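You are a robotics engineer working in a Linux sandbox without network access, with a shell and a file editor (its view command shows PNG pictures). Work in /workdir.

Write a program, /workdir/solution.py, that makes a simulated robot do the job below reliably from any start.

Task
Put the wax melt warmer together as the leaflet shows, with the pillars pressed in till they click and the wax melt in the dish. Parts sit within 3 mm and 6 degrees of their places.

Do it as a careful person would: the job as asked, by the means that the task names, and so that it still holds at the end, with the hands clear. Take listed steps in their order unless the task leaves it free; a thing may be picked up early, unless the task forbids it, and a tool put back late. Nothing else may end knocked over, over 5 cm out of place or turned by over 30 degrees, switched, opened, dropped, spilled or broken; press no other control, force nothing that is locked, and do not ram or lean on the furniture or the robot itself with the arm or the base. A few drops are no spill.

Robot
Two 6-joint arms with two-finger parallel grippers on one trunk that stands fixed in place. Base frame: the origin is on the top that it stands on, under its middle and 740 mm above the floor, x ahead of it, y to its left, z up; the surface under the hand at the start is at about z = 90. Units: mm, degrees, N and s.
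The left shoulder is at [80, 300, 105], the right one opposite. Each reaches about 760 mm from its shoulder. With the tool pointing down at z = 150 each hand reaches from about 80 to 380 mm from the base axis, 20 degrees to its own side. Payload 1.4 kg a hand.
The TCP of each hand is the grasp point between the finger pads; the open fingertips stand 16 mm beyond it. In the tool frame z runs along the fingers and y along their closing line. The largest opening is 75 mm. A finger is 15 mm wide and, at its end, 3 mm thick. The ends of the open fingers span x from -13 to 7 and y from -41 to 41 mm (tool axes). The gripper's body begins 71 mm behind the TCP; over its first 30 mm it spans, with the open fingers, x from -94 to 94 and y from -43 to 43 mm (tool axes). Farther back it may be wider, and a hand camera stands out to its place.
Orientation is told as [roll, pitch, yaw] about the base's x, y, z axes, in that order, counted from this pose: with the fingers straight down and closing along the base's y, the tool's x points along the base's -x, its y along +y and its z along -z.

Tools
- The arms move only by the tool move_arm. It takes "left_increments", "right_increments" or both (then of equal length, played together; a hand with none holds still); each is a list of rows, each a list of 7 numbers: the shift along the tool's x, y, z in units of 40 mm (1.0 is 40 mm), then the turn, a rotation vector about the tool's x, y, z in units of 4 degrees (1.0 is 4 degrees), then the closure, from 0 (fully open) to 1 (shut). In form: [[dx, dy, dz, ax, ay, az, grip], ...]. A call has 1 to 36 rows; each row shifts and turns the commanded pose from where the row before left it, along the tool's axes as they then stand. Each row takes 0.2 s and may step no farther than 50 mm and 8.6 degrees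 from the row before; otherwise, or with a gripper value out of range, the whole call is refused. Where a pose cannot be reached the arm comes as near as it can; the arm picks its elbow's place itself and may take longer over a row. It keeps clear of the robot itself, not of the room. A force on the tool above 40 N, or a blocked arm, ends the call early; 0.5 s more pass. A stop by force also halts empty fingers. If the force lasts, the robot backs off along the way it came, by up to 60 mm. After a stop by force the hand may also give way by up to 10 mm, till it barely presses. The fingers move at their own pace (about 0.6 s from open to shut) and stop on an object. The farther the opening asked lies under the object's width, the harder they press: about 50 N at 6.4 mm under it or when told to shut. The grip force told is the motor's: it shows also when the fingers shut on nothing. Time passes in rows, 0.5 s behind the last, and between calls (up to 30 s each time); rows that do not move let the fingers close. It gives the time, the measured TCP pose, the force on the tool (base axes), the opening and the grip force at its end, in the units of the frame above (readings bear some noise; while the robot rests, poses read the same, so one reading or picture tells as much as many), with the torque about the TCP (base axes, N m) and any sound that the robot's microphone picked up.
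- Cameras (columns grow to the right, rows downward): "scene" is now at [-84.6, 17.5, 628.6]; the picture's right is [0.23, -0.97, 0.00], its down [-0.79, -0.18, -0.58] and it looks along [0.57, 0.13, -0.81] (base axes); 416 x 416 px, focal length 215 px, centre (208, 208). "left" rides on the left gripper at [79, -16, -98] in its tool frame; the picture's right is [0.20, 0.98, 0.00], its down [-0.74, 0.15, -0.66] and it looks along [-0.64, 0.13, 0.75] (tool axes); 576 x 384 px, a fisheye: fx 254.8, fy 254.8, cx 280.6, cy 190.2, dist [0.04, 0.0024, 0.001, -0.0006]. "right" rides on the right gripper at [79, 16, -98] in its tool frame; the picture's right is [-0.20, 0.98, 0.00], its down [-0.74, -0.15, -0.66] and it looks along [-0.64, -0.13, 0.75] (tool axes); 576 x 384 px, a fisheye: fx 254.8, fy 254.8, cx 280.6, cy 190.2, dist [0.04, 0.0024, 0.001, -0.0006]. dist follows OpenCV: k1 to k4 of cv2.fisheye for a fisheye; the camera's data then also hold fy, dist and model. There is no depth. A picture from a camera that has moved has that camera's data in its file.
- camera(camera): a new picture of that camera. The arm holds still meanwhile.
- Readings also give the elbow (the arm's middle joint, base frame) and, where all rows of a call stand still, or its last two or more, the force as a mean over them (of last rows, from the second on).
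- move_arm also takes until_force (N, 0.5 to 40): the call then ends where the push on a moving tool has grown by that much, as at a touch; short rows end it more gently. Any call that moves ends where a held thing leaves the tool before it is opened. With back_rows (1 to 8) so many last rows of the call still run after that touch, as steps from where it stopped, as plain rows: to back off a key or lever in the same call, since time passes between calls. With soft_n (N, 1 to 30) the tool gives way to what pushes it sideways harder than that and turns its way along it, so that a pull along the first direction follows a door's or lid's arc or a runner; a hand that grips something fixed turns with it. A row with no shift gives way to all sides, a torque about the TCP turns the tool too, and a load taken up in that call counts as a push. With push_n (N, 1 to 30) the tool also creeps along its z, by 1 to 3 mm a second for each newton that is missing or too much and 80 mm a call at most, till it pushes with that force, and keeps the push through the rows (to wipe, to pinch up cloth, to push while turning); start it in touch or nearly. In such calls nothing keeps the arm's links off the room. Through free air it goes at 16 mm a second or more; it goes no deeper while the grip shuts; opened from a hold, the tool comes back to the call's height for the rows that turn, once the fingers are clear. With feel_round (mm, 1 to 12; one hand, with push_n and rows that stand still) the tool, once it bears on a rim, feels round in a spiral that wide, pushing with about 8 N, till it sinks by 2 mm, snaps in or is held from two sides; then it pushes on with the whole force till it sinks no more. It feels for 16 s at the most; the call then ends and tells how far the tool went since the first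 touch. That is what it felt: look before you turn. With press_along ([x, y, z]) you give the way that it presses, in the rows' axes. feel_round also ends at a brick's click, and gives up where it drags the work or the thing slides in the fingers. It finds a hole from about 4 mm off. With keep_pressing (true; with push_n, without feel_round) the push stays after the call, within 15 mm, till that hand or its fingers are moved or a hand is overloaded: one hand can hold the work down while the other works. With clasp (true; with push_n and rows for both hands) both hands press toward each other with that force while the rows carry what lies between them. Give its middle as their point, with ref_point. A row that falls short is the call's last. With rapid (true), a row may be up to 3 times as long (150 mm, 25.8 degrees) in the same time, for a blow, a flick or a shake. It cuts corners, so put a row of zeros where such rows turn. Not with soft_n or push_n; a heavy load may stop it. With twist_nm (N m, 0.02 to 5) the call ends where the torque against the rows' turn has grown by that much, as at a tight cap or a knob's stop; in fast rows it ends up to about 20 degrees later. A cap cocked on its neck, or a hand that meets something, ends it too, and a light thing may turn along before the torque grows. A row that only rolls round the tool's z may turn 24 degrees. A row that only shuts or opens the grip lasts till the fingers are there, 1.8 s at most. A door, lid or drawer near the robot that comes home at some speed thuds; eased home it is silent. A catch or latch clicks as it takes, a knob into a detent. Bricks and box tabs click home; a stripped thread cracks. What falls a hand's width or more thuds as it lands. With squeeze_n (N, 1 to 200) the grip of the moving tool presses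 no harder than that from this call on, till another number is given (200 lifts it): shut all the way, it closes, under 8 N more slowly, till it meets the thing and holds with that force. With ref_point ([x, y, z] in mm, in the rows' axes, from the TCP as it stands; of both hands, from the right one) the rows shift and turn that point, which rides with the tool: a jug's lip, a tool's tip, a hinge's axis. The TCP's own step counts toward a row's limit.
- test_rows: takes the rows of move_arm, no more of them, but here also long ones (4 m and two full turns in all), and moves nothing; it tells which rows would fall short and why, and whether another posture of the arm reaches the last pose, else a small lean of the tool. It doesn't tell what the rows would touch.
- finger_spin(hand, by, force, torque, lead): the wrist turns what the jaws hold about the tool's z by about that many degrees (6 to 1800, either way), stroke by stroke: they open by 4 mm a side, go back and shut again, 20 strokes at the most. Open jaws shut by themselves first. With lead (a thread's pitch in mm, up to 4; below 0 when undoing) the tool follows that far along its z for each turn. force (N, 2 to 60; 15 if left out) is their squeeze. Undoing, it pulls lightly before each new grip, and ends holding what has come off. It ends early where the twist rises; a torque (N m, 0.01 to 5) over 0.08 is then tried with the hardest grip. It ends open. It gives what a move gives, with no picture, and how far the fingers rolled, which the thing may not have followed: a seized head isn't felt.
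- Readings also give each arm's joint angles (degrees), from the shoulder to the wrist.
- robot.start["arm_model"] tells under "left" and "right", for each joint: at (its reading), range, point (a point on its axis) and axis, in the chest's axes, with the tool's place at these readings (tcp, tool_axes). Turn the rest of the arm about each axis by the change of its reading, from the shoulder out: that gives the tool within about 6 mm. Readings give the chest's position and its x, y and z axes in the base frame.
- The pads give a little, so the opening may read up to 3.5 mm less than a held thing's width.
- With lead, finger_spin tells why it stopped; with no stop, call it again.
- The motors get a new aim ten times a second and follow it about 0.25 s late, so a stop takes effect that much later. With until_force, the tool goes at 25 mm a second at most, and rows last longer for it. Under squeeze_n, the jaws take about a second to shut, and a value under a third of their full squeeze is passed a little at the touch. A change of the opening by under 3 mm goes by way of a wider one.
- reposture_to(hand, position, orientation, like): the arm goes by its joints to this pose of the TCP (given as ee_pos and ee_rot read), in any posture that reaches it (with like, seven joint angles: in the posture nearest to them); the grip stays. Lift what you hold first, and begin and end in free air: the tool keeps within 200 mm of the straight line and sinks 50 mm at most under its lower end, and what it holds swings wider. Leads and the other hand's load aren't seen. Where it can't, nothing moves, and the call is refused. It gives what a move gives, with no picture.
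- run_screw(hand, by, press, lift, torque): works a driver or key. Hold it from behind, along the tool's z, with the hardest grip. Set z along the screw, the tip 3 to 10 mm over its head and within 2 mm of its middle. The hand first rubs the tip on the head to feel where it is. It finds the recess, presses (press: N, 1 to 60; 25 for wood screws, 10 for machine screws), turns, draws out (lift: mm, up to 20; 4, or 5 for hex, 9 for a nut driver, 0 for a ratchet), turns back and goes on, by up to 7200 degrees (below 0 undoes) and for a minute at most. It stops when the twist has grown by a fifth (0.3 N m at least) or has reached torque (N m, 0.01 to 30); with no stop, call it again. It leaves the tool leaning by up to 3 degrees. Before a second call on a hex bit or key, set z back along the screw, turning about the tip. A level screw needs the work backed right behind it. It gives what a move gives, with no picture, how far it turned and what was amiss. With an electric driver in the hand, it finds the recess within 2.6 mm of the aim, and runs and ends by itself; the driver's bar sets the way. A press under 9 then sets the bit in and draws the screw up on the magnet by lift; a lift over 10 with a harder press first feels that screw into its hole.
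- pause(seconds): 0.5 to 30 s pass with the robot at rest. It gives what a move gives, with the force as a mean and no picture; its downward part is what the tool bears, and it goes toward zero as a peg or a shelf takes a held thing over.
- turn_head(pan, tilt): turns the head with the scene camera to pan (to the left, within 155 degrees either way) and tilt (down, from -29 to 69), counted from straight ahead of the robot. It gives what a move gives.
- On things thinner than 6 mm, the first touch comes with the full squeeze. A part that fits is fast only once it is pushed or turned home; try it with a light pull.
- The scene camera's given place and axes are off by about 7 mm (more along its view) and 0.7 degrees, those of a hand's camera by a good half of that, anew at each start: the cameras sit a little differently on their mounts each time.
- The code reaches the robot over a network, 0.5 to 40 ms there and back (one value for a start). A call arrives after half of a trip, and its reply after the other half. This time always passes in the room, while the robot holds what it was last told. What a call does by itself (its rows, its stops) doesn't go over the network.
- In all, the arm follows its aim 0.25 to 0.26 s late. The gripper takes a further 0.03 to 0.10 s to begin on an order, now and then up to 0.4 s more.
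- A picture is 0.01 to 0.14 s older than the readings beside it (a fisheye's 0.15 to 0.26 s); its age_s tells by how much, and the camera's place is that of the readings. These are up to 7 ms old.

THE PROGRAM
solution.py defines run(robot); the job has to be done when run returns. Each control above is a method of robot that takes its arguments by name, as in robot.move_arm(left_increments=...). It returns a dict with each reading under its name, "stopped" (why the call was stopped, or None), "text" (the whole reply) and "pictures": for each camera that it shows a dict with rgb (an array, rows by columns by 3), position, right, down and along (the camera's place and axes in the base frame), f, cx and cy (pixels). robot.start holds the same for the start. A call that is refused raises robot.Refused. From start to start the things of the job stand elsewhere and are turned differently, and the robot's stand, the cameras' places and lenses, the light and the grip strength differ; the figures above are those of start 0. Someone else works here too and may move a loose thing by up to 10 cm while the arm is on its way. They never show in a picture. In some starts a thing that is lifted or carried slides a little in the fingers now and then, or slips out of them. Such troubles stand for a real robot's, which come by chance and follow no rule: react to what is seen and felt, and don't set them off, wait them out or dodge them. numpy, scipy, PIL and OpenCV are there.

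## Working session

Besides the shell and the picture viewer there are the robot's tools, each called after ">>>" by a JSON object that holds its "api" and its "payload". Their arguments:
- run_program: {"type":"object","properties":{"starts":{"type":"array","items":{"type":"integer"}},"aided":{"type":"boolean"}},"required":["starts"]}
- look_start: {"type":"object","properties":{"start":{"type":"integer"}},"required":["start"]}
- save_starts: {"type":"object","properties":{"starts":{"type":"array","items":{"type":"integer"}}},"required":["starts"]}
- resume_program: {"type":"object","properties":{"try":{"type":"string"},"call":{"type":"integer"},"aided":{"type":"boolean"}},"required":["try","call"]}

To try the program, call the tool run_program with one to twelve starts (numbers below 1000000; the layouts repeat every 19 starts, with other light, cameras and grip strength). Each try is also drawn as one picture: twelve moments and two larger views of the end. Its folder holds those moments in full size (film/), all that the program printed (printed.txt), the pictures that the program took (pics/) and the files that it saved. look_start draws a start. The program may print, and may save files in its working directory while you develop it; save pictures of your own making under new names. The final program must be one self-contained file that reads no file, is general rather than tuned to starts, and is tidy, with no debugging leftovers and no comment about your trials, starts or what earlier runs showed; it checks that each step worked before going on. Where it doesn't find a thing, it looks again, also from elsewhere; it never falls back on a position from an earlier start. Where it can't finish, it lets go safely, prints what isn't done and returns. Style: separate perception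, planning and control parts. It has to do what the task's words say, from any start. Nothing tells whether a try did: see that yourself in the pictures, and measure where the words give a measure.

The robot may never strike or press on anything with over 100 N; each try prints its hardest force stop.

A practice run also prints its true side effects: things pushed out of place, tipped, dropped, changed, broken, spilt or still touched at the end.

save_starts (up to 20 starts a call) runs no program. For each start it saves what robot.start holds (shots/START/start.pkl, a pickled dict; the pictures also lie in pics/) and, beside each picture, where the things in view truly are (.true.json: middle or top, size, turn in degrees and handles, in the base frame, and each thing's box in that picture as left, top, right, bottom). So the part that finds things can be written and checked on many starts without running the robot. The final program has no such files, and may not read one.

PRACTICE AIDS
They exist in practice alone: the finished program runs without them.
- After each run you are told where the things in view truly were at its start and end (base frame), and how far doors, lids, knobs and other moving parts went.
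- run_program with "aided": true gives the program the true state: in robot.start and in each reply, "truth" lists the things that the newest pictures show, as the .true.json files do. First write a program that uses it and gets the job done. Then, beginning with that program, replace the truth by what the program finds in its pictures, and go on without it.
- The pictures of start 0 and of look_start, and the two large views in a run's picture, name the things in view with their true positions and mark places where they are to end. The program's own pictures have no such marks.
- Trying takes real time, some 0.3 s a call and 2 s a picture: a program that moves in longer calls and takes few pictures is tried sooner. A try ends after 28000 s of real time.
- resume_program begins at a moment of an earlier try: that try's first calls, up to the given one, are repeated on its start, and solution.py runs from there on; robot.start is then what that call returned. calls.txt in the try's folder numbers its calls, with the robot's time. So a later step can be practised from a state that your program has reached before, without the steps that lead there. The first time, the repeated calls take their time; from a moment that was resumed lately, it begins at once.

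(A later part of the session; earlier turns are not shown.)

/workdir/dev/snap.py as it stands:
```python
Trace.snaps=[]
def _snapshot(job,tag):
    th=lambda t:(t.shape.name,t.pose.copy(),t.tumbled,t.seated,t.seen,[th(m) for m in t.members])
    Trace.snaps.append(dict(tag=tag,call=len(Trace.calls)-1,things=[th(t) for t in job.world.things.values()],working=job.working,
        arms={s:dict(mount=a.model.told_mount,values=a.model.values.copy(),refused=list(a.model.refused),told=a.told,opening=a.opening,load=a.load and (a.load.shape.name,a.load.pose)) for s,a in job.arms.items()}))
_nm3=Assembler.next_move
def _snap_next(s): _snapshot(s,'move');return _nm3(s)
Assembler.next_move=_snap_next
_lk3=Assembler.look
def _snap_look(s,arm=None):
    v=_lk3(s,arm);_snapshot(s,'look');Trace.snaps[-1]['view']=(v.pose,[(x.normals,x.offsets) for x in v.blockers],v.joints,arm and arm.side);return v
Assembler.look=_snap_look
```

View /workdir/v/sv.png

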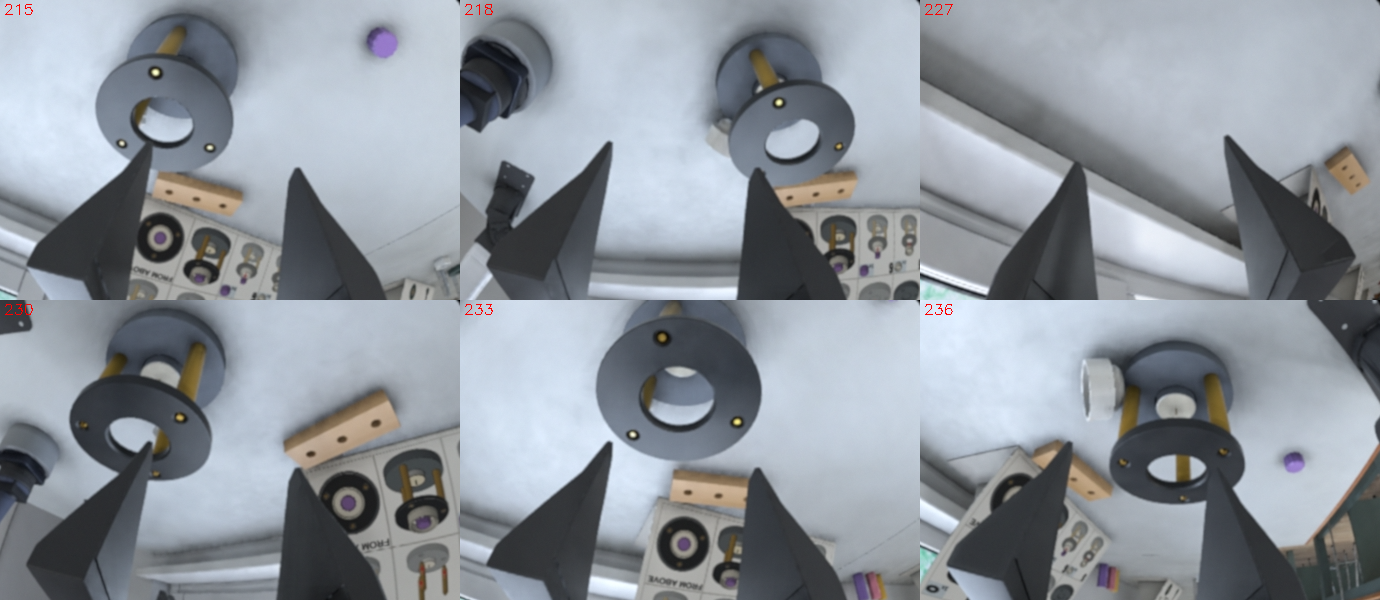

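```bash
cd /workdir; ls; wc -l src/*.py; cat build.sh
```

```text
build.sh
dev
dr.py
ed.py
geo.py
hh.py
lay.py
lg.py
lp.py
mont.py
old
pics
resnap.py
rp.py
runs
shots
show.py
solution.py
src
st.py
start0
sv.py
t1.py
t10.py
t11.py
t12.py
t13.py
t14.py
t15.py
t16.py
t17.py
t18.py
t19.py
t2.py
t20.py
t21.py
t22.py
t23.py
t24.py
t25.py
t26.py
t27.py
t28.py
t29.py
t3.py
t30.py
t31.py
t32.py
t33.py
t4.py
t5.py
t6.py
t7.py
t8.py
t9.py
v
   278 src/a_geometry.py
   299 src/b_vision.py
   247 src/c_shapes.py
   162 src/d_calibration.py
   451 src/e_world.py
   418 src/f_planning.py
   124 src/g_control.py
   377 src/h_job.py
  2356 total
#!/bin/sh
# build.sh [final | drop "PILLAR,RING" stop salt]
cd /workdir
if [ "$1" = final ]; then cat src/*.py > solution.py
else cat src/*.py dev/trace.py dev/snap.py > solution.py; fi
if [ "$1" = drop ]; then printf '\nDROP_SHAPES=[%s];STOP=%s;SALT=%s\n' "$2" "${3:-1}" "${4:-0}" >> solution.py; cat dev/inject.py >> solution.py; fi
python3 -c "import ast;ast.parse(open('solution.py').read())" && wc -l solution.py
```

```bash
cd /workdir; cat src/e_world.py
```

```text
# ======================================================================================
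# Perception: what stands where
# ======================================================================================

class Thing:
    """A part or a piece of furniture. If it stands on a holder, its pose is told in the holder's frame.

    A tumbled part need not stand upright, nor on the table.
    """

    def __init__(self, shape, where, holder=None, tumbled=False):
        self.shape, self.pose, self.holder, self.tumbled = shape, where, holder, tumbled
        self.members, self.spot, self.seated, self.seen = [], None, False, False

    @property
    def place(self):
        return self.holder.pose @ self.pose if self.holder else self.pose

    @property
    def middle(self):
        return apply(self.place, self.shape.middle)

    def solids(self, without=None):
        return [part.shape.solid().placed(part.place) for part in [self] + self.members if part is not without]

    def edges(self, eye):
        """The edges of it and its members, in its frame, without those that they hide from each other."""
        parts = [(self.shape, np.eye(4))] + [(member.shape, member.pose) for member in self.members]
        solids = [shape.cover().placed(where) for shape, where in parts]
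        rows = [moved_edges(where, shape.edges(apply(inverse(where), eye), self.tumbled)) for shape, where in parts]
        return np.vstack([own[~hidden(eye, own[:, :3], solids[:k] + solids[k + 1:], 1.5)]
                          for k, own in enumerate(rows)])


def tinted(view, shape, points):
    """Tells at which points the view shows a shape's tint."""
    if shape.tint is None:
        return np.ones(len(points), bool)
    colours = view.colours(view.pixels(points))
    return colours @ shape.tint[:3] < colours.mean(1) * (shape.tint.sum() - 0.12)


def score_attitudes(view, edges_at, points, attitudes, spacing):
    """Tries edges at points in attitudes, which are poses about a point with x toward the eye.

    Gives for each point the best score, the attitude that has it, and the bearing of the eye.
    """
    to_camera, toward = inverse(view.pose), view.pose[:3, 3] - points
    pixel = np.percentile(np.linalg.norm(toward, axis=1), 30) / view.focal
    blur = float(np.clip(np.round(1.2 * spacing / pixel) / 2, 0.6, 4.0))
    bearings = np.degrees(np.arctan2(toward[:, 1], toward[:, 0]))
    facing = to_camera[:3, :3] @ Rotation.from_euler("z", bearings[:, None], degrees=True).as_matrix()
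    typical_eye = np.array([np.median(np.hypot(toward[:, 0], toward[:, 1])), 0.0, np.median(toward[:, 2])])
    scores = []
    for attitude in attitudes:
        rows = edges_at(apply(inverse(attitude), typical_eye))
        rows = moved_edges(attitude, rows[::len(rows) // 45 + 1])
        scores.append(edge_scores(view, rows, facing, apply(to_camera, points), blur))
    return np.max(scores, 0), np.argmax(scores, 0), bearings


def score_places(view, shape, centres):
    """How well a shape fits the view when it stands at each of centres, and its best yaw there."""
    scores, yaws = np.zeros(len(centres)), np.zeros(len(centres))
    tried = tinted(view, shape, centres + (0, 0, shape.height))
    if tried.any():
        attitudes = [upright(0, 0, 0, angle) for angle in shape.turns]
        scores[tried], best, bearings = score_attitudes(view, shape.outline, centres[tried], attitudes,
                                                        max(shape.spacing, shape.lever / 25.0))
        yaws[tried] = bearings + np.take(shape.turns, best)
    if shape is not LEAFLET:
        likely = scores > 0.1
        around = direction(np.arange(0.0, 360.0, 22.5)) * (shape.radius + 10.0) + shape.middle
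        scores[likely] *= np.minimum(view.bare(view.pixels(centres[likely, None] + around)).mean(1) / 0.75, 1.0)
    return scores, yaws


class Hunt:
    """Searches some views for a part that may lie anyhow: each view makes guesses, and all of them judge.

    The part either rests on the table, or it is propped up by something near by.
    """

    GUESSES, SHAKES, FARTHEST, LEAST_MERIT, SURE_MERIT = 2, 500, 480.0, 0.25, 0.42

    def __init__(self, views, shape, solids):
        self.views, self.shape, self.solids = views, shape, solids
        self.spacing = float(np.clip(shape.radius / 6.0, 3.5, 7.0))

    def best(self, centre, reach):
        """The merit and the pose of the best find near a point."""
        grid = square_grid(reach, self.spacing) + (centre[0], centre[1], 0.0)
        grid = grid[within_reach(grid) & (np.linalg.norm((grid - centre)[:, :2], axis=1) < reach)]
        finds = []
        for resting in (True, False):
            trials = [self._trial(grid, tilt, resting) for tilt in self.shape.tilts if tilt % 90 == 0 or not resting]
            shaken = [(self._shake(guess, view, resting), view) for view in self.views for guess in self._guesses(view, trials)]
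            for find, view in sorted(shaken, key=lambda entry: -entry[0][0])[:1]:
                finds += [find, self._shake(find[1] @ self.shape.flip, view, resting)]
        return max(finds, key=lambda find: find[0], default=(0.0, None))

    def _gaps(self, points):
        return np.min([solid.distance(points) for solid in self.solids] + [np.full(len(points), np.inf)], 0)

    def _trial(self, grid, tilt, resting):
        """The attitudes of one tilt, and the places where the part's middle may then be."""
        shape, size = self.shape, max(self.shape.radius, self.shape.height / 2)
        swing = max(shape.radius, shape.height) / 2 * np.sin(np.radians(tilt))
        count = int(np.pi * swing / self.spacing * (2.0 if swing < 30.0 else 1.0)) + 1
        attitudes = [pose(rotation=turn(2, 360.0 * k / count) @ turn(1, tilt)) @ pose(-shape.middle) for k in range(count)]
        floor = -shape.lowest(attitudes[0])
        heights = [floor] if resting else np.arange(floor + 20.0 * (tilt % 90 == 0), 150.0, 30.0)
        middles = np.vstack([grid + (0, 0, height) for height in heights])
        gaps = self._gaps(middles)
        return attitudes, middles[(gaps > 0.0) & (resting | (gaps < 0.8 * size))]

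    def _guesses(self, view, trials):
        eye, around, tried = view.pose[:3, 3], self.solids + view.blockers_placed(), []
        for attitudes, middles in trials:
            middles = middles[view.shows(view.pixels(middles)) & (np.linalg.norm(middles - eye, axis=1) < self.FARTHEST)]
            middles = middles[tinted(view, self.shape, middles) & view.busy(middles, self.shape.radius + 5.0)]
            middles = middles[~hidden(eye, middles, around, 0.0)]
            if len(middles):
                scores, best, bearings = score_attitudes(view, lambda eye: self.shape.edges(eye, True), middles,
                                                         attitudes, self.spacing)
                tried += [(scores[k], middles[k], upright(*middles[k], bearings[k]) @ attitudes[best[k]])
                          for k in np.argsort(-scores)[:300] if scores[k] > 0.15]
        for _ in range(self.GUESSES):
            if tried:
                _, middle, where = max(tried, key=lambda guess: guess[0])
                yield where
                aside = np.cross([guess[1] - eye for guess in tried], unit(middle - eye))
                tried = list(itertools.compress(tried, np.linalg.norm(aside, axis=1) > 0.7 * self.shape.radius + 8.0))

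    def _shake(self, where, source, resting):
        """Shakes a pose ever less, on the table or along the line of sight. Gives its merit and where it settles."""
        random, shape, points = np.random.default_rng(0), self.shape, self.shape.points()
        ray = unit(apply(where, shape.middle) - source.pose[:3, 3])
        for size, blur in ((1.0, 2.5), (0.7, 2.0), (0.45, 1.5), (0.25, 1.5), (0.12, 1.5)):
            noise = random.normal(0.0, size, (self.SHAKES, 6))
            if resting:
                shifts, turns = noise[:, :3] * (5.0, 5.0, 0.5), np.outer(noise[:, 3], where[2, :3])
            else:
                shifts, turns = 2.5 * noise[:, :3] + np.outer(18.0 * noise[:, 5], ray), noise[:, 3:]
            turns = Rotation.from_rotvec(turns * (12.0, 12.0, 0.0), degrees=True)
            rotations, middles = where[:3, :3] @ turns.as_matrix(), apply(where, shape.middle) + shifts
            positions = middles - rotations @ shape.middle
            sunk = np.maximum(-2.0 - positions[:, 2] - (rotations[:, 2] @ points.T).min(1), 0.0)
            scores = self._scores(where, rotations, positions, blur) - 0.03 * sunk
            best = np.argsort(scores)[-4:]
            where = pose(middles[best].mean(0), where[:3, :3] @ turns[best].mean().as_matrix()) @ pose(-shape.middle)
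        gap = self._gaps(apply(where, points)).min()
        return float(scores.max()) * (0.5 if gap < -9.0 else 1.0 if resting else 0.88 if gap < 6.0 else 0.5), where

    def _scores(self, where, rotations, positions, blur):
        """How well poses near a given one meet all views, the nearer ones counting more."""
        total, weights = np.zeros(len(positions)), 0.3
        for view in self.views:
            eye, to_camera = view.pose[:3, 3], inverse(view.pose)
            rows = self.shape.edges(apply(inverse(where), eye), True)
            points = apply(where, rows[:, :3])
            shown = view.shows(view.pixels(points)) & ~hidden(eye, points, self.solids + view.blockers_placed(), 1.5)
            if shown.sum() >= 10:
                weight, rows = shown.mean() * min(250.0 / np.linalg.norm(where[:3, 3] - eye), 1.0) ** 2, rows[shown]
                total += weight * edge_scores(view, rows[::len(rows) // 50 + 1], to_camera[:3, :3] @ rotations,
                                              apply(to_camera, positions), blur)
                weights += weight
        return total / weights


def within_reach(points):
    """Tells which points of the table lie before the robot and could be reached by an arm."""
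    reach = np.min([np.linalg.norm(points[:, :2] - shoulder(side)[:2], axis=1) for side in SIDES], 0)
    return (reach > 70.0) & (reach < 680.0) & (points[:, 0] > 20.0) & (np.hypot(points[:, 0], points[:, 1]) > 70.0)


class World:
    """Keeps the things, finds them in views and learns the robot's errors from each sighting."""

    GOOD_SHARE, GOOD_COUNT, MOST_SURPRISE = 0.55, 16, 5.0

    def __init__(self, cameras):
        self.things, self.calibration = {}, Calibration(cameras)

    def solids(self, without=None):
        return [solid for thing in self.things.values() for solid in thing.solids(without)]

    def add(self, part):
        if part.holder:
            part.holder.members.append(part)
        else:
            self.things[part.shape] = part

    def remove(self, part):
        if part.holder:
            part.holder.members.remove(part)
        else:
            del self.things[part.shape]

    def parts(self, shape):
        return [part for thing in self.things.values() for part in [thing] + thing.members if part.shape is shape]

    def place(self, view):
        view.pose = view.camera.place(view)[0]

    def sight_fingers(self, view, opening):
        """Learns from the open fingers in a view how the camera sits on its hand."""
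        expected, covariance = self.calibration.expect(view, None)
        rows = finger_edges(inverse(expected)[:3, 3], opening)
        places = np.vstack([square_grid(10.0, 1.25) + (0, 0, depth) for depth in range(-15, 16, 3)]) + expected[:3, 3]
        scores = edge_scores(view, rows, np.broadcast_to(expected[:3, :3], (len(places), 3, 3)), places, 2.5)
        fit = Fit(view, lambda where: rows, expected, covariance, pose(places[scores.argmax()], expected[:3, :3]))
        if fit.share < 0.8 or fit.surprise > self.MOST_SURPRISE:
            return False
        self.calibration.add(view, None, fit)
        return True

    def sight_held(self, view, load):
        """Fits a part in the fingers, also if it has slid or turned there. Gives the fit, if any."""
        to_camera, carry = inverse(view.camera.mount), adjoint(inverse(load.gripped))
        around = view.fingers + [solid.placed(inverse(view.pose)) for solid in self.solids()]

        def edges_at(where):
            rows = load.shape.edges(inverse(where)[:3, 3])
            return rows[~hidden(np.zeros(3), apply(where, rows[:, :3]), around, 0.5)]

        def fitted(expected, spread):
            return Fit(view, edges_at, to_camera @ expected, (carry * np.square(spread)) @ carry.T,
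                       reaches=(3, 3, 2, 2), tolerance=load.shape.tolerance)

        fit = fitted(load.gripped, load.spread)
        down = -(view.pose @ to_camera)[2, :3] * (1.0, 0.0, 1.0)
        sinks = np.arange(-5.0, 1.1) if load.borne else np.arange(-3.0, 12.1)
        slips = np.array(list(itertools.product(sinks, np.arange(-3.0, 3.1), np.arange(-20.0, 20.1))))
        pinch = pose((0.0, 0.0, 10.0))
        turned = {angle: pinch @ pose(rotation=turn(1, angle)) @ inverse(pinch) @ load.gripped for angle in set(slips[:, 2])}
        slid = np.array([turned[angle] for angle in slips[:, 2]])
        slid[:, :3, 3] += np.outer(slips[:, 0], down) + np.outer(slips[:, 1], np.cross((0, 1, 0), down))
        seen = to_camera @ slid
        scores = edge_scores(view, edges_at(to_camera @ load.gripped), seen[:, :3, :3], seen[:, :3, 3], 1.0)
        guess = slid[np.argmax(scores - np.abs(slips) @ (0.003, 0.012, 0.003))]
        other = fitted(guess, load.spread)
        if other.count > 1.1 * fit.count + 2 and other.share > fit.share and self._good(other):
            fit, load.gripped = other, view.camera.mount @ other.pose
        if not self._good(fit):
            return None
        load.pose = view.camera.mount @ fit.pose
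        return fit

    def sight_member(self, view, member):
        """Fits one member on its own, just after its holder was sighted. Gives its pose in the holder's frame."""
        to_camera = inverse(view.pose)
        around = [solid.placed(to_camera) for solid in self.solids(without=member)] + view.blockers
        middle = apply(to_camera @ member.place, (0.0, 0.0, member.shape.height - 1.0))
        around = [solid for solid in around if solid.distance(middle) > 0.0 or isinstance(solid, Cup)]

        def edges_at(where):
            rows = member.shape.edges(inverse(where)[:3, 3])
            return rows[~hidden(np.zeros(3), apply(where, rows[:, :3]), around, 1.5)]

        expected = to_camera @ member.place
        for start, spread in ((expected, (1.0, 1.0, 0.4, 0.4, 0.4, 1.0)),
                              (self._slide(view, edges_at, expected, 10.0), (5.0, 5.0, 1.5, 2.0, 2.0, 2.0))):
            fit = Fit(view, edges_at, expected, np.diag(spread) ** 2, start, tolerance=member.shape.tolerance)
            if self._good(fit):
                return inverse(member.holder.pose) @ view.pose @ fit.pose
        return None

    def _good(self, fit):
        return fit.share >= self.GOOD_SHARE and fit.count >= self.GOOD_COUNT and fit.surprise <= self.MOST_SURPRISE

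    def locate(self, view, thing):
        """Finds a thing in a view, where it was or wherever nearby it has been moved to."""
        if self.sight(view, thing):
            return True
        if thing.tumbled:
            hunt = Hunt([self.unexplained(view, thing)], thing.shape, self.solids(without=thing))
            merit, where = hunt.best(thing.middle, 120.0)
            return merit > Hunt.SURE_MERIT and bool(self.sight(view, thing, where))
        return bool(self.discover([view], thing.shape, 2.0, centre=thing.pose[:3, 3], reach=150.0, slack=0.0))

    def hunt(self, views, shape, centre, leniency):
        """Searches the views for a part that may lie anyhow: near a point, and in doubt all over the table."""
        hunt = Hunt([self.unexplained(view) for view in views], shape, self.solids())
        merit, where = hunt.best(centre, 200.0)
        if merit < Hunt.SURE_MERIT:
            farther, elsewhere = hunt.best(centre, 700.0)
            merit, where = (farther, elsewhere) if farther > merit + 0.1 else (merit, where)
        if merit * leniency >= Hunt.LEAST_MERIT:
            self.add(Thing(shape, where, tumbled=True))

    def unexplained(self, view, sought=None):
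        """A view without the edges of the things whose places are known."""
        self.place(view)
        edges = [moved_edges(thing.pose, self.visible_edges(view, thing)(inverse(view.pose) @ thing.pose))
                 for thing in self.things.values() if thing is not sought]
        return view.without(np.vstack([np.zeros((0, 14))] + edges)[:, :3])

    def sight_landmarks(self, view):
        """Learns from the things at rest in a view where its camera is."""
        for thing in self.things.values():
            if thing.spot and not thing.tumbled and thing.shape is not LEAFLET and view.shows(view.pixels(thing.middle)):
                self.sight(view, thing)
                thing.pose = thing.spot.pose

    def find_sill(self, view):
        """Searches a view for the edge of a window sill that runs aslant near the robot, and takes the nearest."""
        places = np.array([upright(0, 0, 0, angle) @ pose((offset, 0.0, 0.0))
                           for offset in np.arange(360.0, 540.0, 2.0) for angle in np.arange(-60.0, -29.0, 1.5)])
        seen = inverse(view.pose) @ places
        scores = edge_scores(view, SILL.outline(None), seen[:, :3, :3], seen[:, :3, 3], 1.0)
        if scores.max() > SILL.least_merit:
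            self.add(Thing(SILL, places[np.argmax(scores - 0.002 * np.linalg.norm(places[:, :3, 3], axis=1))]))

    def take_stock(self, views, shape, leniency):
        """Finds a shape in views from all round: where it was, near there, or anywhere on the table."""
        views = [view for view in views if shape is not LEAFLET or view.joints is None]
        thing, found = self.things.get(shape), False
        if thing:
            nearest = sorted(views, key=lambda view: np.linalg.norm(view.pose[:3, 3] - thing.pose[:3, 3]))
            found = (sum(self.sight(view, thing) is not None for view in nearest) >= min(len(views) - 1, 2)
                     or self.discover(views, shape, 2.0, centre=thing.pose[:3, 3], reach=150.0, slack=shape.slack))
        if not found:
            self.discover(views, shape, leniency, slack=shape.slack)
        for thing in self.things.values():
            thing.pose = thing.spot.pose if thing.spot else thing.pose

    def discover(self, views, shape, leniency=1.0, **region):
        """Searches the views for a shape and keeps the first find that bears a closer fit."""
        for merit, where in self.search(views, shape, **region):
            if merit * leniency < shape.least_merit:
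                break
            thing = self.things.get(shape) or Thing(shape, where)
            if shape is RACK and shape not in self.things:
                thing.members = [Thing(PILLAR, slot, thing) for slot in RACK.slots]
            yaw = bearing(thing.pose[:2, 0])
            if len(shape.turns) > 1:
                yaw += wrap(bearing(where[:2, 0]) - yaw, shape.period)
            where = upright(where[0, 3], where[1, 3], 0.0, yaw)
            found = False
            for view in sorted(views, key=lambda view: np.linalg.norm(view.pose[:3, 3] - where[:3, 3])):
                found = self.sight(view, thing, None if found else where) is not None or found
            if found:
                self.things[shape], thing.pose = thing, thing.spot.pose if len(views) > 1 else thing.pose
                return thing
        return None

    def search(self, views, shape, centre=(350.0, 50.0, 0.0), reach=560.0, slack=6.0):
        """The likeliest places of a shape on the table, over all views, as scores and poses."""
        grid = square_grid(reach, shape.spacing) + (centre[0], centre[1], 0.0)
        side, grow = int(round(len(grid) ** 0.5)), 2 * int(slack / shape.spacing) + 1
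        others = [solid for thing in self.things.values() if thing.shape is not shape for solid in thing.solids()]
        free = np.flatnonzero(within_reach(grid))
        for solid in others:
            free = free[solid.distance(grid[free] + (0, 0, 4.0)) > -2.0]
        total, count, best, yaws, first, second = np.zeros((6, len(grid)))
        for view in views:
            self.place(view)
            tops = grid[free] + (0, 0, shape.height)
            shown = view.shows(view.pixels(tops))
            seen = free[shown][~hidden(view.pose[:3, 3], tops[shown], others + view.blockers_placed(), 2.0)]
            scores = np.zeros(len(grid))
            scores[seen], turned = score_places(view, shape, grid[seen])
            yaws[seen] = np.where(scores[seen] > best[seen], turned, yaws[seen])
            best = np.maximum(best, scores)
            scores = cv2.dilate(scores.reshape(side, side), np.ones((grow, grow))).ravel()
            first, second = np.maximum(first, scores), np.maximum(second, np.minimum(first, scores))
            total[seen] += scores[seen]
            count[seen] += 1
        merit, found = (total / (count + 0.3) + np.where(count > 1, second, 0.7 * first)) / 2, []
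        while len(found) < 4 and merit.max() > 0.1:
            away = np.linalg.norm(grid - grid[merit.argmax()], axis=1)
            index = np.argmax(np.where(away <= 1.5 * slack + shape.spacing, best, 0.0))
            found.append((float(merit.max()), upright(*grid[index], yaws[index])))
            merit[away < shape.radius + 2 * slack + 10.0] = 0.0
        return found

    def visible_edges(self, view, thing):
        """A function that gives the edges of a thing that the view can show at a pose in its frame."""
        to_camera = inverse(view.pose)
        solids = [solid.placed(to_camera) for other in self.things.values() if other is not thing
                  for solid in other.solids()] + view.blockers

        def edges_at(where):
            rows = thing.edges(inverse(where)[:3, 3])
            return rows[~hidden(np.zeros(3), apply(where, rows[:, :3]), solids, 2.5)]
        return edges_at

    def sight(self, view, thing, guess=None):
        """Fits a thing near its last place, or near guess, and notes where it is. Gives the fit, if any."""
        self.place(view)
        shape, edges_at = thing.shape, self.visible_edges(view, thing)
        known = thing.spot if guess is None else None
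        spot = known or Spot(shape, thing.pose if guess is None else guess, 4.0, not thing.tumbled)
        expected, covariance = self.calibration.expect(view, spot)
        start = self._slide(view, edges_at, expected, np.clip(3 * np.sqrt(covariance[:3, :3].trace()), 6.0, 60.0))
        if start is None:
            return None
        if thing.tumbled:
            start = self._tumble(view, shape, edges_at, start)
        if shape.period:
            start = self._spin(view, thing, edges_at, start)
        aloft = thing.tumbled and shape.lowest(view.pose @ start) > 25.0
        spots = [known] * bool(known) + [Spot(shape, view.pose @ start)] * (not aloft)
        for spot in spots + [Spot(shape, view.pose @ start, 15.0, False)] * thing.tumbled:
            expected, covariance = self.calibration.expect(view, spot)
            fit = Fit(view, edges_at, expected, covariance, start if shape.period else spun_like(start, expected),
                      tolerance=shape.tolerance)
            if self._good(fit):
                self.calibration.add(view, spot, fit)
                self.place(view)
                thing.spot, thing.pose = spot, view.pose @ fit.pose
                return fit
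        return None

    @staticmethod
    def _slide(view, edges_at, where, reach):
        """Slides a pose over the table to where its edges meet the picture best."""
        rows = edges_at(where)
        if len(rows) < 12:
            return None
        pixel = np.linalg.norm(where[:3, 3]) / view.focal
        blur = 1.5 if reach < 15 * pixel else 2.5
        places = where[:3, 3] + square_grid(reach, max(blur * pixel * 0.8, reach / 25)) @ view.pose[:3, :3]
        scores = edge_scores(view, rows[::len(rows) // 120 + 1],
                             np.broadcast_to(where[:3, :3], (len(places), 3, 3)), places, blur)
        return pose(places[scores.argmax()], where[:3, :3])

    @staticmethod
    def _tumble(view, shape, edges_at, where):
        """Lets a pose tilt freely. A pillar, whose ends are alike from afar, is also tried end over end."""
        fits = [Fit(view, edges_at, start, np.diag([8.0, 8.0, 8.0, 10.0, 10.0, 0.1]) ** 2, reaches=(7, 6, 5, 4, 3, 2),
                    tolerance=shape.tolerance) for start in (where, where @ shape.flip)[:1 + (shape is PILLAR)]]
        return max(fits, key=lambda fit: fit.count * (1.7 - 0.7 / max(fit.share, 0.1)) + 3.0 * (fit is fits[0])).pose

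    @staticmethod
    def _spin(view, thing, edges_at, where):
        """Turns a pose to the yaw at which its edges meet the picture best."""
        if thing.shape in (BASE, RING):
            where = Fit(view, edges_at, where, np.diag([5.0, 5.0, 3.0, 1.0, 1.0, 0.1]) ** 2, reaches=(4, 3)).pose
        half = 60.0 if thing.shape in (BASE, RING) else 12.0
        eye = inverse(where)[:3, 3]
        rows = [thing.shape.marks(eye) if half > 12 else thing.shape.edges(eye)]
        rows += [moved_edges(member.pose, member.shape.edges(apply(inverse(member.pose), eye)))
                 for member in thing.members if member.shape is PILLAR]
        angles = np.arange(-half, half, 1.0)
        spins = where[:3, :3] @ Rotation.from_euler("z", angles[:, None], degrees=True).as_matrix()
        scores = edge_scores(view, np.vstack(rows), spins, np.broadcast_to(where[:3, 3], (len(angles), 3)), 1.0)
        return pose(where[:3, 3], spins[np.argmax(scores - 0.03 * np.abs(angles) / half)])
```

```bash
cd /workdir; cat src/h_job.py
```

```text
# ======================================================================================
# The job
# ======================================================================================

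class Assembler:
    """Works through the leaflet's steps. After any trouble it looks at the whole table again."""

    MOST_TROUBLES, MOST_MOVES, MOST_CORRECTIONS = 12, 40, 3
    # The stations of a survey: an arm, the azimuth of its lookout, and the camera that takes a picture.
    ROUND = (("right", 0.0, None), ("left", 85.0, "scene"), ("left", 50.0, "left"), ("left", 10.0, "left"),
             ("left", -25.0, "left"), ("left", -60.0, "left"), ("left", -10.0, "scene"),
             ("right", 50.0, "right"), ("right", 10.0, "right"))
    PARKING = {"left": (10.0, 45.0, 85.0, -20.0), "right": (0.0, -25.0, 25.0, 50.0)}

    def __init__(self, robot):
        self.link, self.losses = Link(robot), {}
        self.arms = {side: Arm(self.link, side, self.losses) for side in SIDES}
        models = {side: arm.model for side, arm in self.arms.items()}
        self.scene_camera = SceneCamera()
        self.world = World([*models.values(), self.scene_camera])
        self.dispatcher = Dispatcher(self.world, models)
        self.finger_views = dict.fromkeys(SIDES, 0)
        self.working, self.fruitless, self.corrections = "left", 0, 0

    # ---- Looking ----

    def look(self, arm=None):
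        """A new view from an arm's hand, or from the head."""
        name = arm.side if arm else "scene"
        (arm or self.arms[self.working]).settle()
        view = View(self.link.call("camera", camera=name)["pictures"][name])
        view.camera = arm.model if arm else self.scene_camera
        if arm:
            arm.told = view.told_pose @ inverse(arm.model.told_mount)
            view.joints = arm.joints
            if arm.opening > 70.0 and self.finger_views[name] < 4:
                self.finger_views[name] += self.world.sight_fingers(view, arm.opening)
            opening = arm.opening + (3.0 if arm.load else 0.0)
            view.fingers = [solid.placed(inverse(arm.model.mount)) for solid in hand_solids(opening)]
        self.world.place(view)
        others = FIXED_SOLIDS + self.other_arms(arm)
        view.blockers = view.fingers + [solid.placed(inverse(view.pose)) for solid in others]
        if arm and arm.load:
            self.world.sight_held(view, arm.load)
            view.blockers.append(arm.load.shape.solid().placed(inverse(arm.model.mount) @ arm.load.pose))
        return view

    def locate(self, arm, thing):
        view = self.look(arm)
        if not self.world.locate(view, thing):
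            if thing.shape in SEATS:
                self.lose(thing)
            raise Trouble(f"the {thing.shape.name} is not where it was")
        return view

    def lose(self, part):
        self.losses[part.shape] = part.middle
        self.world.remove(part)

    def missing(self):
        """The shapes of which the table and the hands hold fewer than there are."""
        held = [arm.load.shape for arm in self.arms.values() if arm.load]
        return [shape for shape in (BASE, RACK, *SEATS) if held.count(shape) + sum(
            part.seen or not part.seated for part in self.world.parts(shape)) < max(STEPS.count(shape), 1)]

    def survey(self):
        """Looks over the table from all round, and from other places for as long as something is missing."""
        for arm in self.arms.values():
            self.rise(arm)
        shift, radius = ((0.0, 190.0), (-16.0, 260.0), (14.0, 225.0))[self.fruitless % 3]
        views = []
        for side, azimuth, camera in self.ROUND:
            with suppress(Trouble):
                arm = self.arms[side]
                self.travel(arm, self.lookout(arm, azimuth + shift, radius if camera == side else 190.0))
                if camera:
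                    views.append(self.look(self.arms.get(camera)))
        for view in views:
            if view.joints is None and SILL not in self.world.things:
                self.world.find_sill(view)
        leniency = 1.0 + 0.4 * min(self.fruitless, 2)
        for shape in (LEAFLET, RING, BASE, RACK, MELT, DISH, TEALIGHT):
            thing = self.world.things.get(shape)
            sought = shape is LEAFLET or (shape in self.missing() and shape not in self.losses)
            if not thing.tumbled if thing else sought:
                self.world.take_stock(views, shape, leniency)
        for shape in self.missing():
            if shape in self.losses and shape not in self.world.things:
                self.hunt(shape, [view for view in views if view.joints is not None], leniency)
        for part in [part for shape in SEATS for part in self.world.parts(shape) if part.seated and not part.seen]:
            part.seen = True
            if part.shape in self.world.things:
                self.world.remove(part)
        self.fruitless += bool(self.missing())

    def hunt(self, shape, views, leniency):
        """Looks for a lost part from near where it was last, and then over the whole table."""
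        point = self.losses[shape] * (1.0, 1.0, 0.0)
        arm = min(self.arms.values(), key=lambda arm: np.linalg.norm(point - shoulder(arm.side)))
        for twist in np.array([-55.0, 0.0, 55.0]) + (0.0, 25.0, -25.0)[self.fruitless % 3]:
            with suppress(Trouble):
                tool = self.planner(arm).viewpoint(point, twist)
                if tool is not None:
                    self.travel(arm, tool)
                    views.append(self.look(arm))
                    self.world.sight_landmarks(views[-1])
        self.world.hunt(views, shape, point, leniency)

    # ---- Moving ----

    def other_arms(self, arm):
        return [solid for other in self.arms.values() if other is not arm for solid in other.solids()]

    def planner(self, arm):
        load = (arm.load.shape, arm.load.pose) if arm.load else None
        return Planner(arm.model, self.world.solids() + FIXED_SOLIDS + self.other_arms(arm), arm.opening, load)

    def travel(self, arm, goal):
        path = self.planner(arm).route(arm.pose, goal)
        if path is None:
            arm.model.refused.append(goal)
            raise Trouble(f"there is no clear way for the {arm.side} hand")
        if len(path) > 1:
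            arm.follow(path[1:])

    def lookout(self, arm, azimuth, radius=190.0):
        planner = self.planner(arm)
        for pitch, height in ((11.0, 80.0), (18.0, 80.0), (22.0, 110.0)):
            position = shoulder(arm.side) + radius * direction(azimuth) + (0, 0, height)
            tool = pose(position, hand_rotation(azimuth, pitch))
            if planner.reaches(tool) and planner.room(tool, True) > planner.LEAST_ROOM:
                return tool
        raise Trouble(f"there is no room for the {arm.side} hand")

    def rise(self, arm):
        """Lifts a hand out of its work and above all that may stand on the table."""
        planner = self.planner(arm)
        with suppress(Trouble):
            if arm.pose[2, 3] < 155.0 and planner.reaches(raised(arm.pose, 25.0)):
                arm.lift(25.0)
        with suppress(Trouble):
            perch = planner.perch(arm.pose, planner.radius(arm.pose[:3, 3]), 162.0)
            if arm.pose[2, 3] < 155.0 and perch is not None:
                self.travel(arm, perch)
        if not arm.load and arm.opening < 70.0:
            arm.open_to(FULL_OPENING)

    def park(self, arm, points):
        """Takes an arm to a lookout that is well away from where the work goes on."""
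        def gap(tool):
            return min(min(np.linalg.norm((tool[:3, 3] - point)[:2]) for point in points), 300.0)

        places = [arm.pose] if arm.pose[2, 3] > 175.0 and self.planner(arm).radius(arm.pose[:3, 3]) < 200.0 else []
        for azimuth in self.PARKING[arm.side]:
            with suppress(Trouble):
                places.append(self.lookout(arm, azimuth))
        if places:
            self.travel(arm, max(places, key=gap))

    # ---- Taking ----

    def hover(self, arm, part, target):
        """Brings the open hand over a part, wherever that turns out to be. Gives the way to take it."""
        grip, planned_for, way = GRIPS[part.shape], None, None
        for _ in range(8):
            place = part.place
            change = way and step_between(planned_for, place if part.shape.period else spun_like(place, planned_for))
            if not way or np.linalg.norm(change[:3]) > 12.0 or np.linalg.norm(change[3:]) > (10.0, 4.0)[part.tumbled]:
                way, planned_for = self.dispatcher.transfer(arm.model, part, target)[1], place
                if way is None:
                    raise Trouble(f"the {part.shape.name} is out of the {arm.side} hand's reach")
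                arm.open_to(grip.opening_for(part, way.skew))
                self.travel(arm, backed(grip.tool(place, way), APPROACH))
            else:
                above = backed(grip.tool(place, way), APPROACH)
                if np.linalg.norm(above[:3, 3] - arm.pose[:3, 3]) < 4.0:
                    return way
                arm.follow([above])
            self.locate(arm, part.holder or part)
        raise Trouble(f"the hand does not come to rest over the {part.shape.name}")

    def take(self, arm, part, target):
        grip, way = GRIPS[part.shape], self.hover(arm, part, target)
        for distance in (12.0, 0.0):
            aimed_at, tool = part.middle, grip.tool(part.place, way)
            if arm.follow([backed(tool, distance)], pace=8.0, **({"until_force": 20.0} if part.tumbled else {})):
                arm.model.refused.append(tool)
                raise Trouble(f"something is in the way of the fingers at the {part.shape.name}")
            self.world.locate(self.look(arm), part.holder or part)
            if np.linalg.norm(part.middle - aimed_at) > 8.0:
                raise Trouble(f"the {part.shape.name} has moved")
        held = grip.held(arm.pose, part.place)
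        arm.shut(grip.squeeze)
        if abs(arm.opening - grip.width) > 4.5:
            arm.open_to(grip.opening_for(part))
            self.lose(part)
            raise Trouble(f"the fingers missed the {part.shape.name}")
        arm.load = Load(part.shape, held, arm.opening)
        self.world.remove(part)
        arm.lift(grip.lift)
        self.look(arm)

    # ---- Setting ----

    @staticmethod
    def over(arm, seat, height):
        """The tool's pose that holds the load at a height over its seat."""
        return raised(seat.place, height) @ inverse(arm.load.pose)

    def offset(self, arm, seat):
        """Looks how far the load lies from its seat: sideways, and above it."""
        self.locate(arm, seat.holder)
        step = step_between(seat.place, arm.pose @ arm.load.pose)
        twist = np.radians(abs(step[5])) * HOLE_CIRCLE if seat.shape.period else 0.0
        return max(np.hypot(step[0], step[1]), twist), step[2]

    def bring(self, arm, target):
        """Carries the load to well above its target. Gives the tool's pose that would set it there."""
        tool, cost = self.dispatcher.setting(arm.model, arm.load.pose, target)
        if not np.isfinite(cost):
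            raise Trouble(f"the place of the {target.shape.name} is out of the {arm.side} hand's reach")
        target.pose = target.pose @ inverse(target.place) @ spun_like(target.place, tool @ arm.load.pose)
        self.travel(arm, raised(tool, GRIPS[target.shape].headroom))
        return tool

    def line_up(self, arm, seat):
        """Brings the load to rest just over its seat."""
        grip = GRIPS[seat.shape]
        for _ in range(5):
            self.bring(arm, seat)
            aside = self.offset(arm, seat)[0]
            for height in (grip.entry + 3.5, 3.5)[:2 - grip.guided]:
                for _ in range(4):
                    if aside > 12.0:
                        break
                    arm.edge_to(self.over(arm, seat, height))
                    aside = self.offset(arm, seat)[0]
                    if aside < 0.9:
                        break
            if aside < 2.5:
                return
        raise Trouble(f"the {seat.shape.name} does not come to rest over its place")

    def set_home(self, arm, seat):
        """Lowers the load, and presses a pillar till it clicks. Tells whether it is down."""
        grip, clicks, to_click = GRIPS[seat.shape], self.link.clicks, seat.shape is PILLAR
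        for force in (11.0, 18.0, 25.0, 34.0) if to_click else (11.0, 18.0):
            arm.lower(self.over(arm, seat, -force / 3.0 if force > 20.0 else -2.0), force)
            arm.settle()
            if to_click and self.link.clicks > clicks:
                return True
            aside, above = self.offset(arm, seat)
            if aside > 2 * grip.play + 4.0 or above > grip.entry - 1.0 or (above < 2.2 and not to_click):
                break
        return (to_click and self.link.clicks > clicks) or (above < 2.8 and aside < grip.play)

    def let_go(self, arm, target):
        grip = GRIPS[target.shape]
        self.world.add(target)
        arm.open_to(min(arm.opening + grip.release, FULL_OPENING))
        arm.follow([raised(arm.pose, grip.lift), backed(raised(arm.pose, grip.lift), 25.0)], pace=10.0)

    def put(self, arm, seat):
        arm.load.tries += 1
        for _ in range(3):
            self.line_up(arm, seat)
            if self.set_home(arm, seat):
                break
            arm.lift(GRIPS[seat.shape].headroom - (arm.pose @ arm.load.pose)[2, 3] + seat.place[2, 3])
        else:
            raise Trouble(f"the {seat.shape.name} does not go into its place")
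        seat.seated = True
        self.let_go(arm, seat)
        self.check(arm, seat)

    def lay_down(self, arm, stop):
        """Sets the load on the table, to be taken again from there."""
        self.bring(arm, stop)
        self.look(arm)
        arm.lower(raised(self.bring(arm, stop), -3.0), 11.0)
        self.let_go(arm, stop)
        self.locate(arm, stop)

    def check(self, arm, part):
        """Looks whether a part that was let go sits in its place. If not, it is left to be taken again."""
        for _ in range(3):
            view = self.locate(arm, part.holder)
            found = self.world.sight_member(view, part)
            if found is not None:
                break
            self.travel(arm, backed(arm.pose, 20.0))
        else:
            raise Trouble(f"the {part.shape.name} does not show in its place")
        error = step_between(part.pose, found)
        part.seen = True
        amiss = np.hypot(*error[:2]) > (2.0 if part.shape is MELT else 3.0) or abs(error[2]) > 2.8 or tilt_of(found) > 5.0
        if amiss and self.corrections < self.MOST_CORRECTIONS:
            self.corrections += 1
            part.seated, part.pose = False, found
        elif part.shape is not PILLAR:
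            part.pose = shifted(part.pose, np.r_[(found - part.pose)[:2, 3], 0.0])

    # ---- The whole job ----

    def steps_left(self):
        left = list(STEPS)
        for shape in SEATS:
            for part in self.world.parts(shape):
                if part.seated:
                    left.remove(shape)
        return left

    def next_move(self):
        """Takes the next part, unless a hand still holds it, and sets it down."""
        arm, shape = self.arms[self.working], self.steps_left()[0]
        if BASE not in self.world.things:
            raise Trouble(f"the {BASE.name} is not to be found")
        if arm.load:
            target = self.dispatcher.target_for_load(arm.side, arm.load, arm.load.tries < 3)
            if target is None:
                raise Trouble(f"there is no place for the {shape.name}")
        else:
            if all(part.seated for part in self.world.parts(shape)):
                raise Trouble(f"the {shape.name} is not to be found")
            move = self.dispatcher.next_move(shape, self.working)
            if move is None:
                if shape in self.world.things:
                    self.lose(self.world.things[shape])
                raise Trouble(f"the {shape.name} or its place is out of reach")
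            self.working, part, target = move
            arm = self.arms[self.working]
            for other in self.arms.values():
                if other is not arm:
                    self.park(other, [part.place[:3, 3], target.place[:3, 3]])
            self.take(arm, part, target)
        (self.put if target.holder else self.lay_down)(arm, target)

    def withdraw(self):
        """Sets down what a hand still holds, and takes the hands away."""
        arm = self.arms[self.working]
        if arm.load:
            with suppress(Trouble):
                target = self.dispatcher.target_for_load(arm.side, arm.load, False)
                if target:
                    self.lay_down(arm, target)
        if arm.load:
            with suppress(Trouble):
                arm.lower(raised(arm.pose, -(arm.pose @ arm.load.pose)[2, 3]), 11.0)
            arm.open_to(arm.opening + 10.0)
        with suppress(Trouble):
            self.rise(arm)
            self.park(arm, [thing.pose[:3, 3] for thing in self.world.things.values() if thing.shape is BASE] or [np.zeros(3)])

    def run(self):
        troubles, surveyed = 0, False
        for _ in range(self.MOST_MOVES):
            try:
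                if not surveyed:
                    self.survey()
                    surveyed = True
                if not self.steps_left():
                    break
                self.next_move()
            except (Trouble, np.linalg.LinAlgError) as trouble:
                print(f"Trouble: {trouble}.")
                troubles, surveyed = troubles + 1, False
                if troubles > self.MOST_TROUBLES:
                    break
        self.withdraw()
        left = [shape.name for shape in self.steps_left()]
        print("Not put in place: " + ", ".join(left) + "." if left else "The warmer is put together.")


def run(robot):
    Assembler(robot).run()
```

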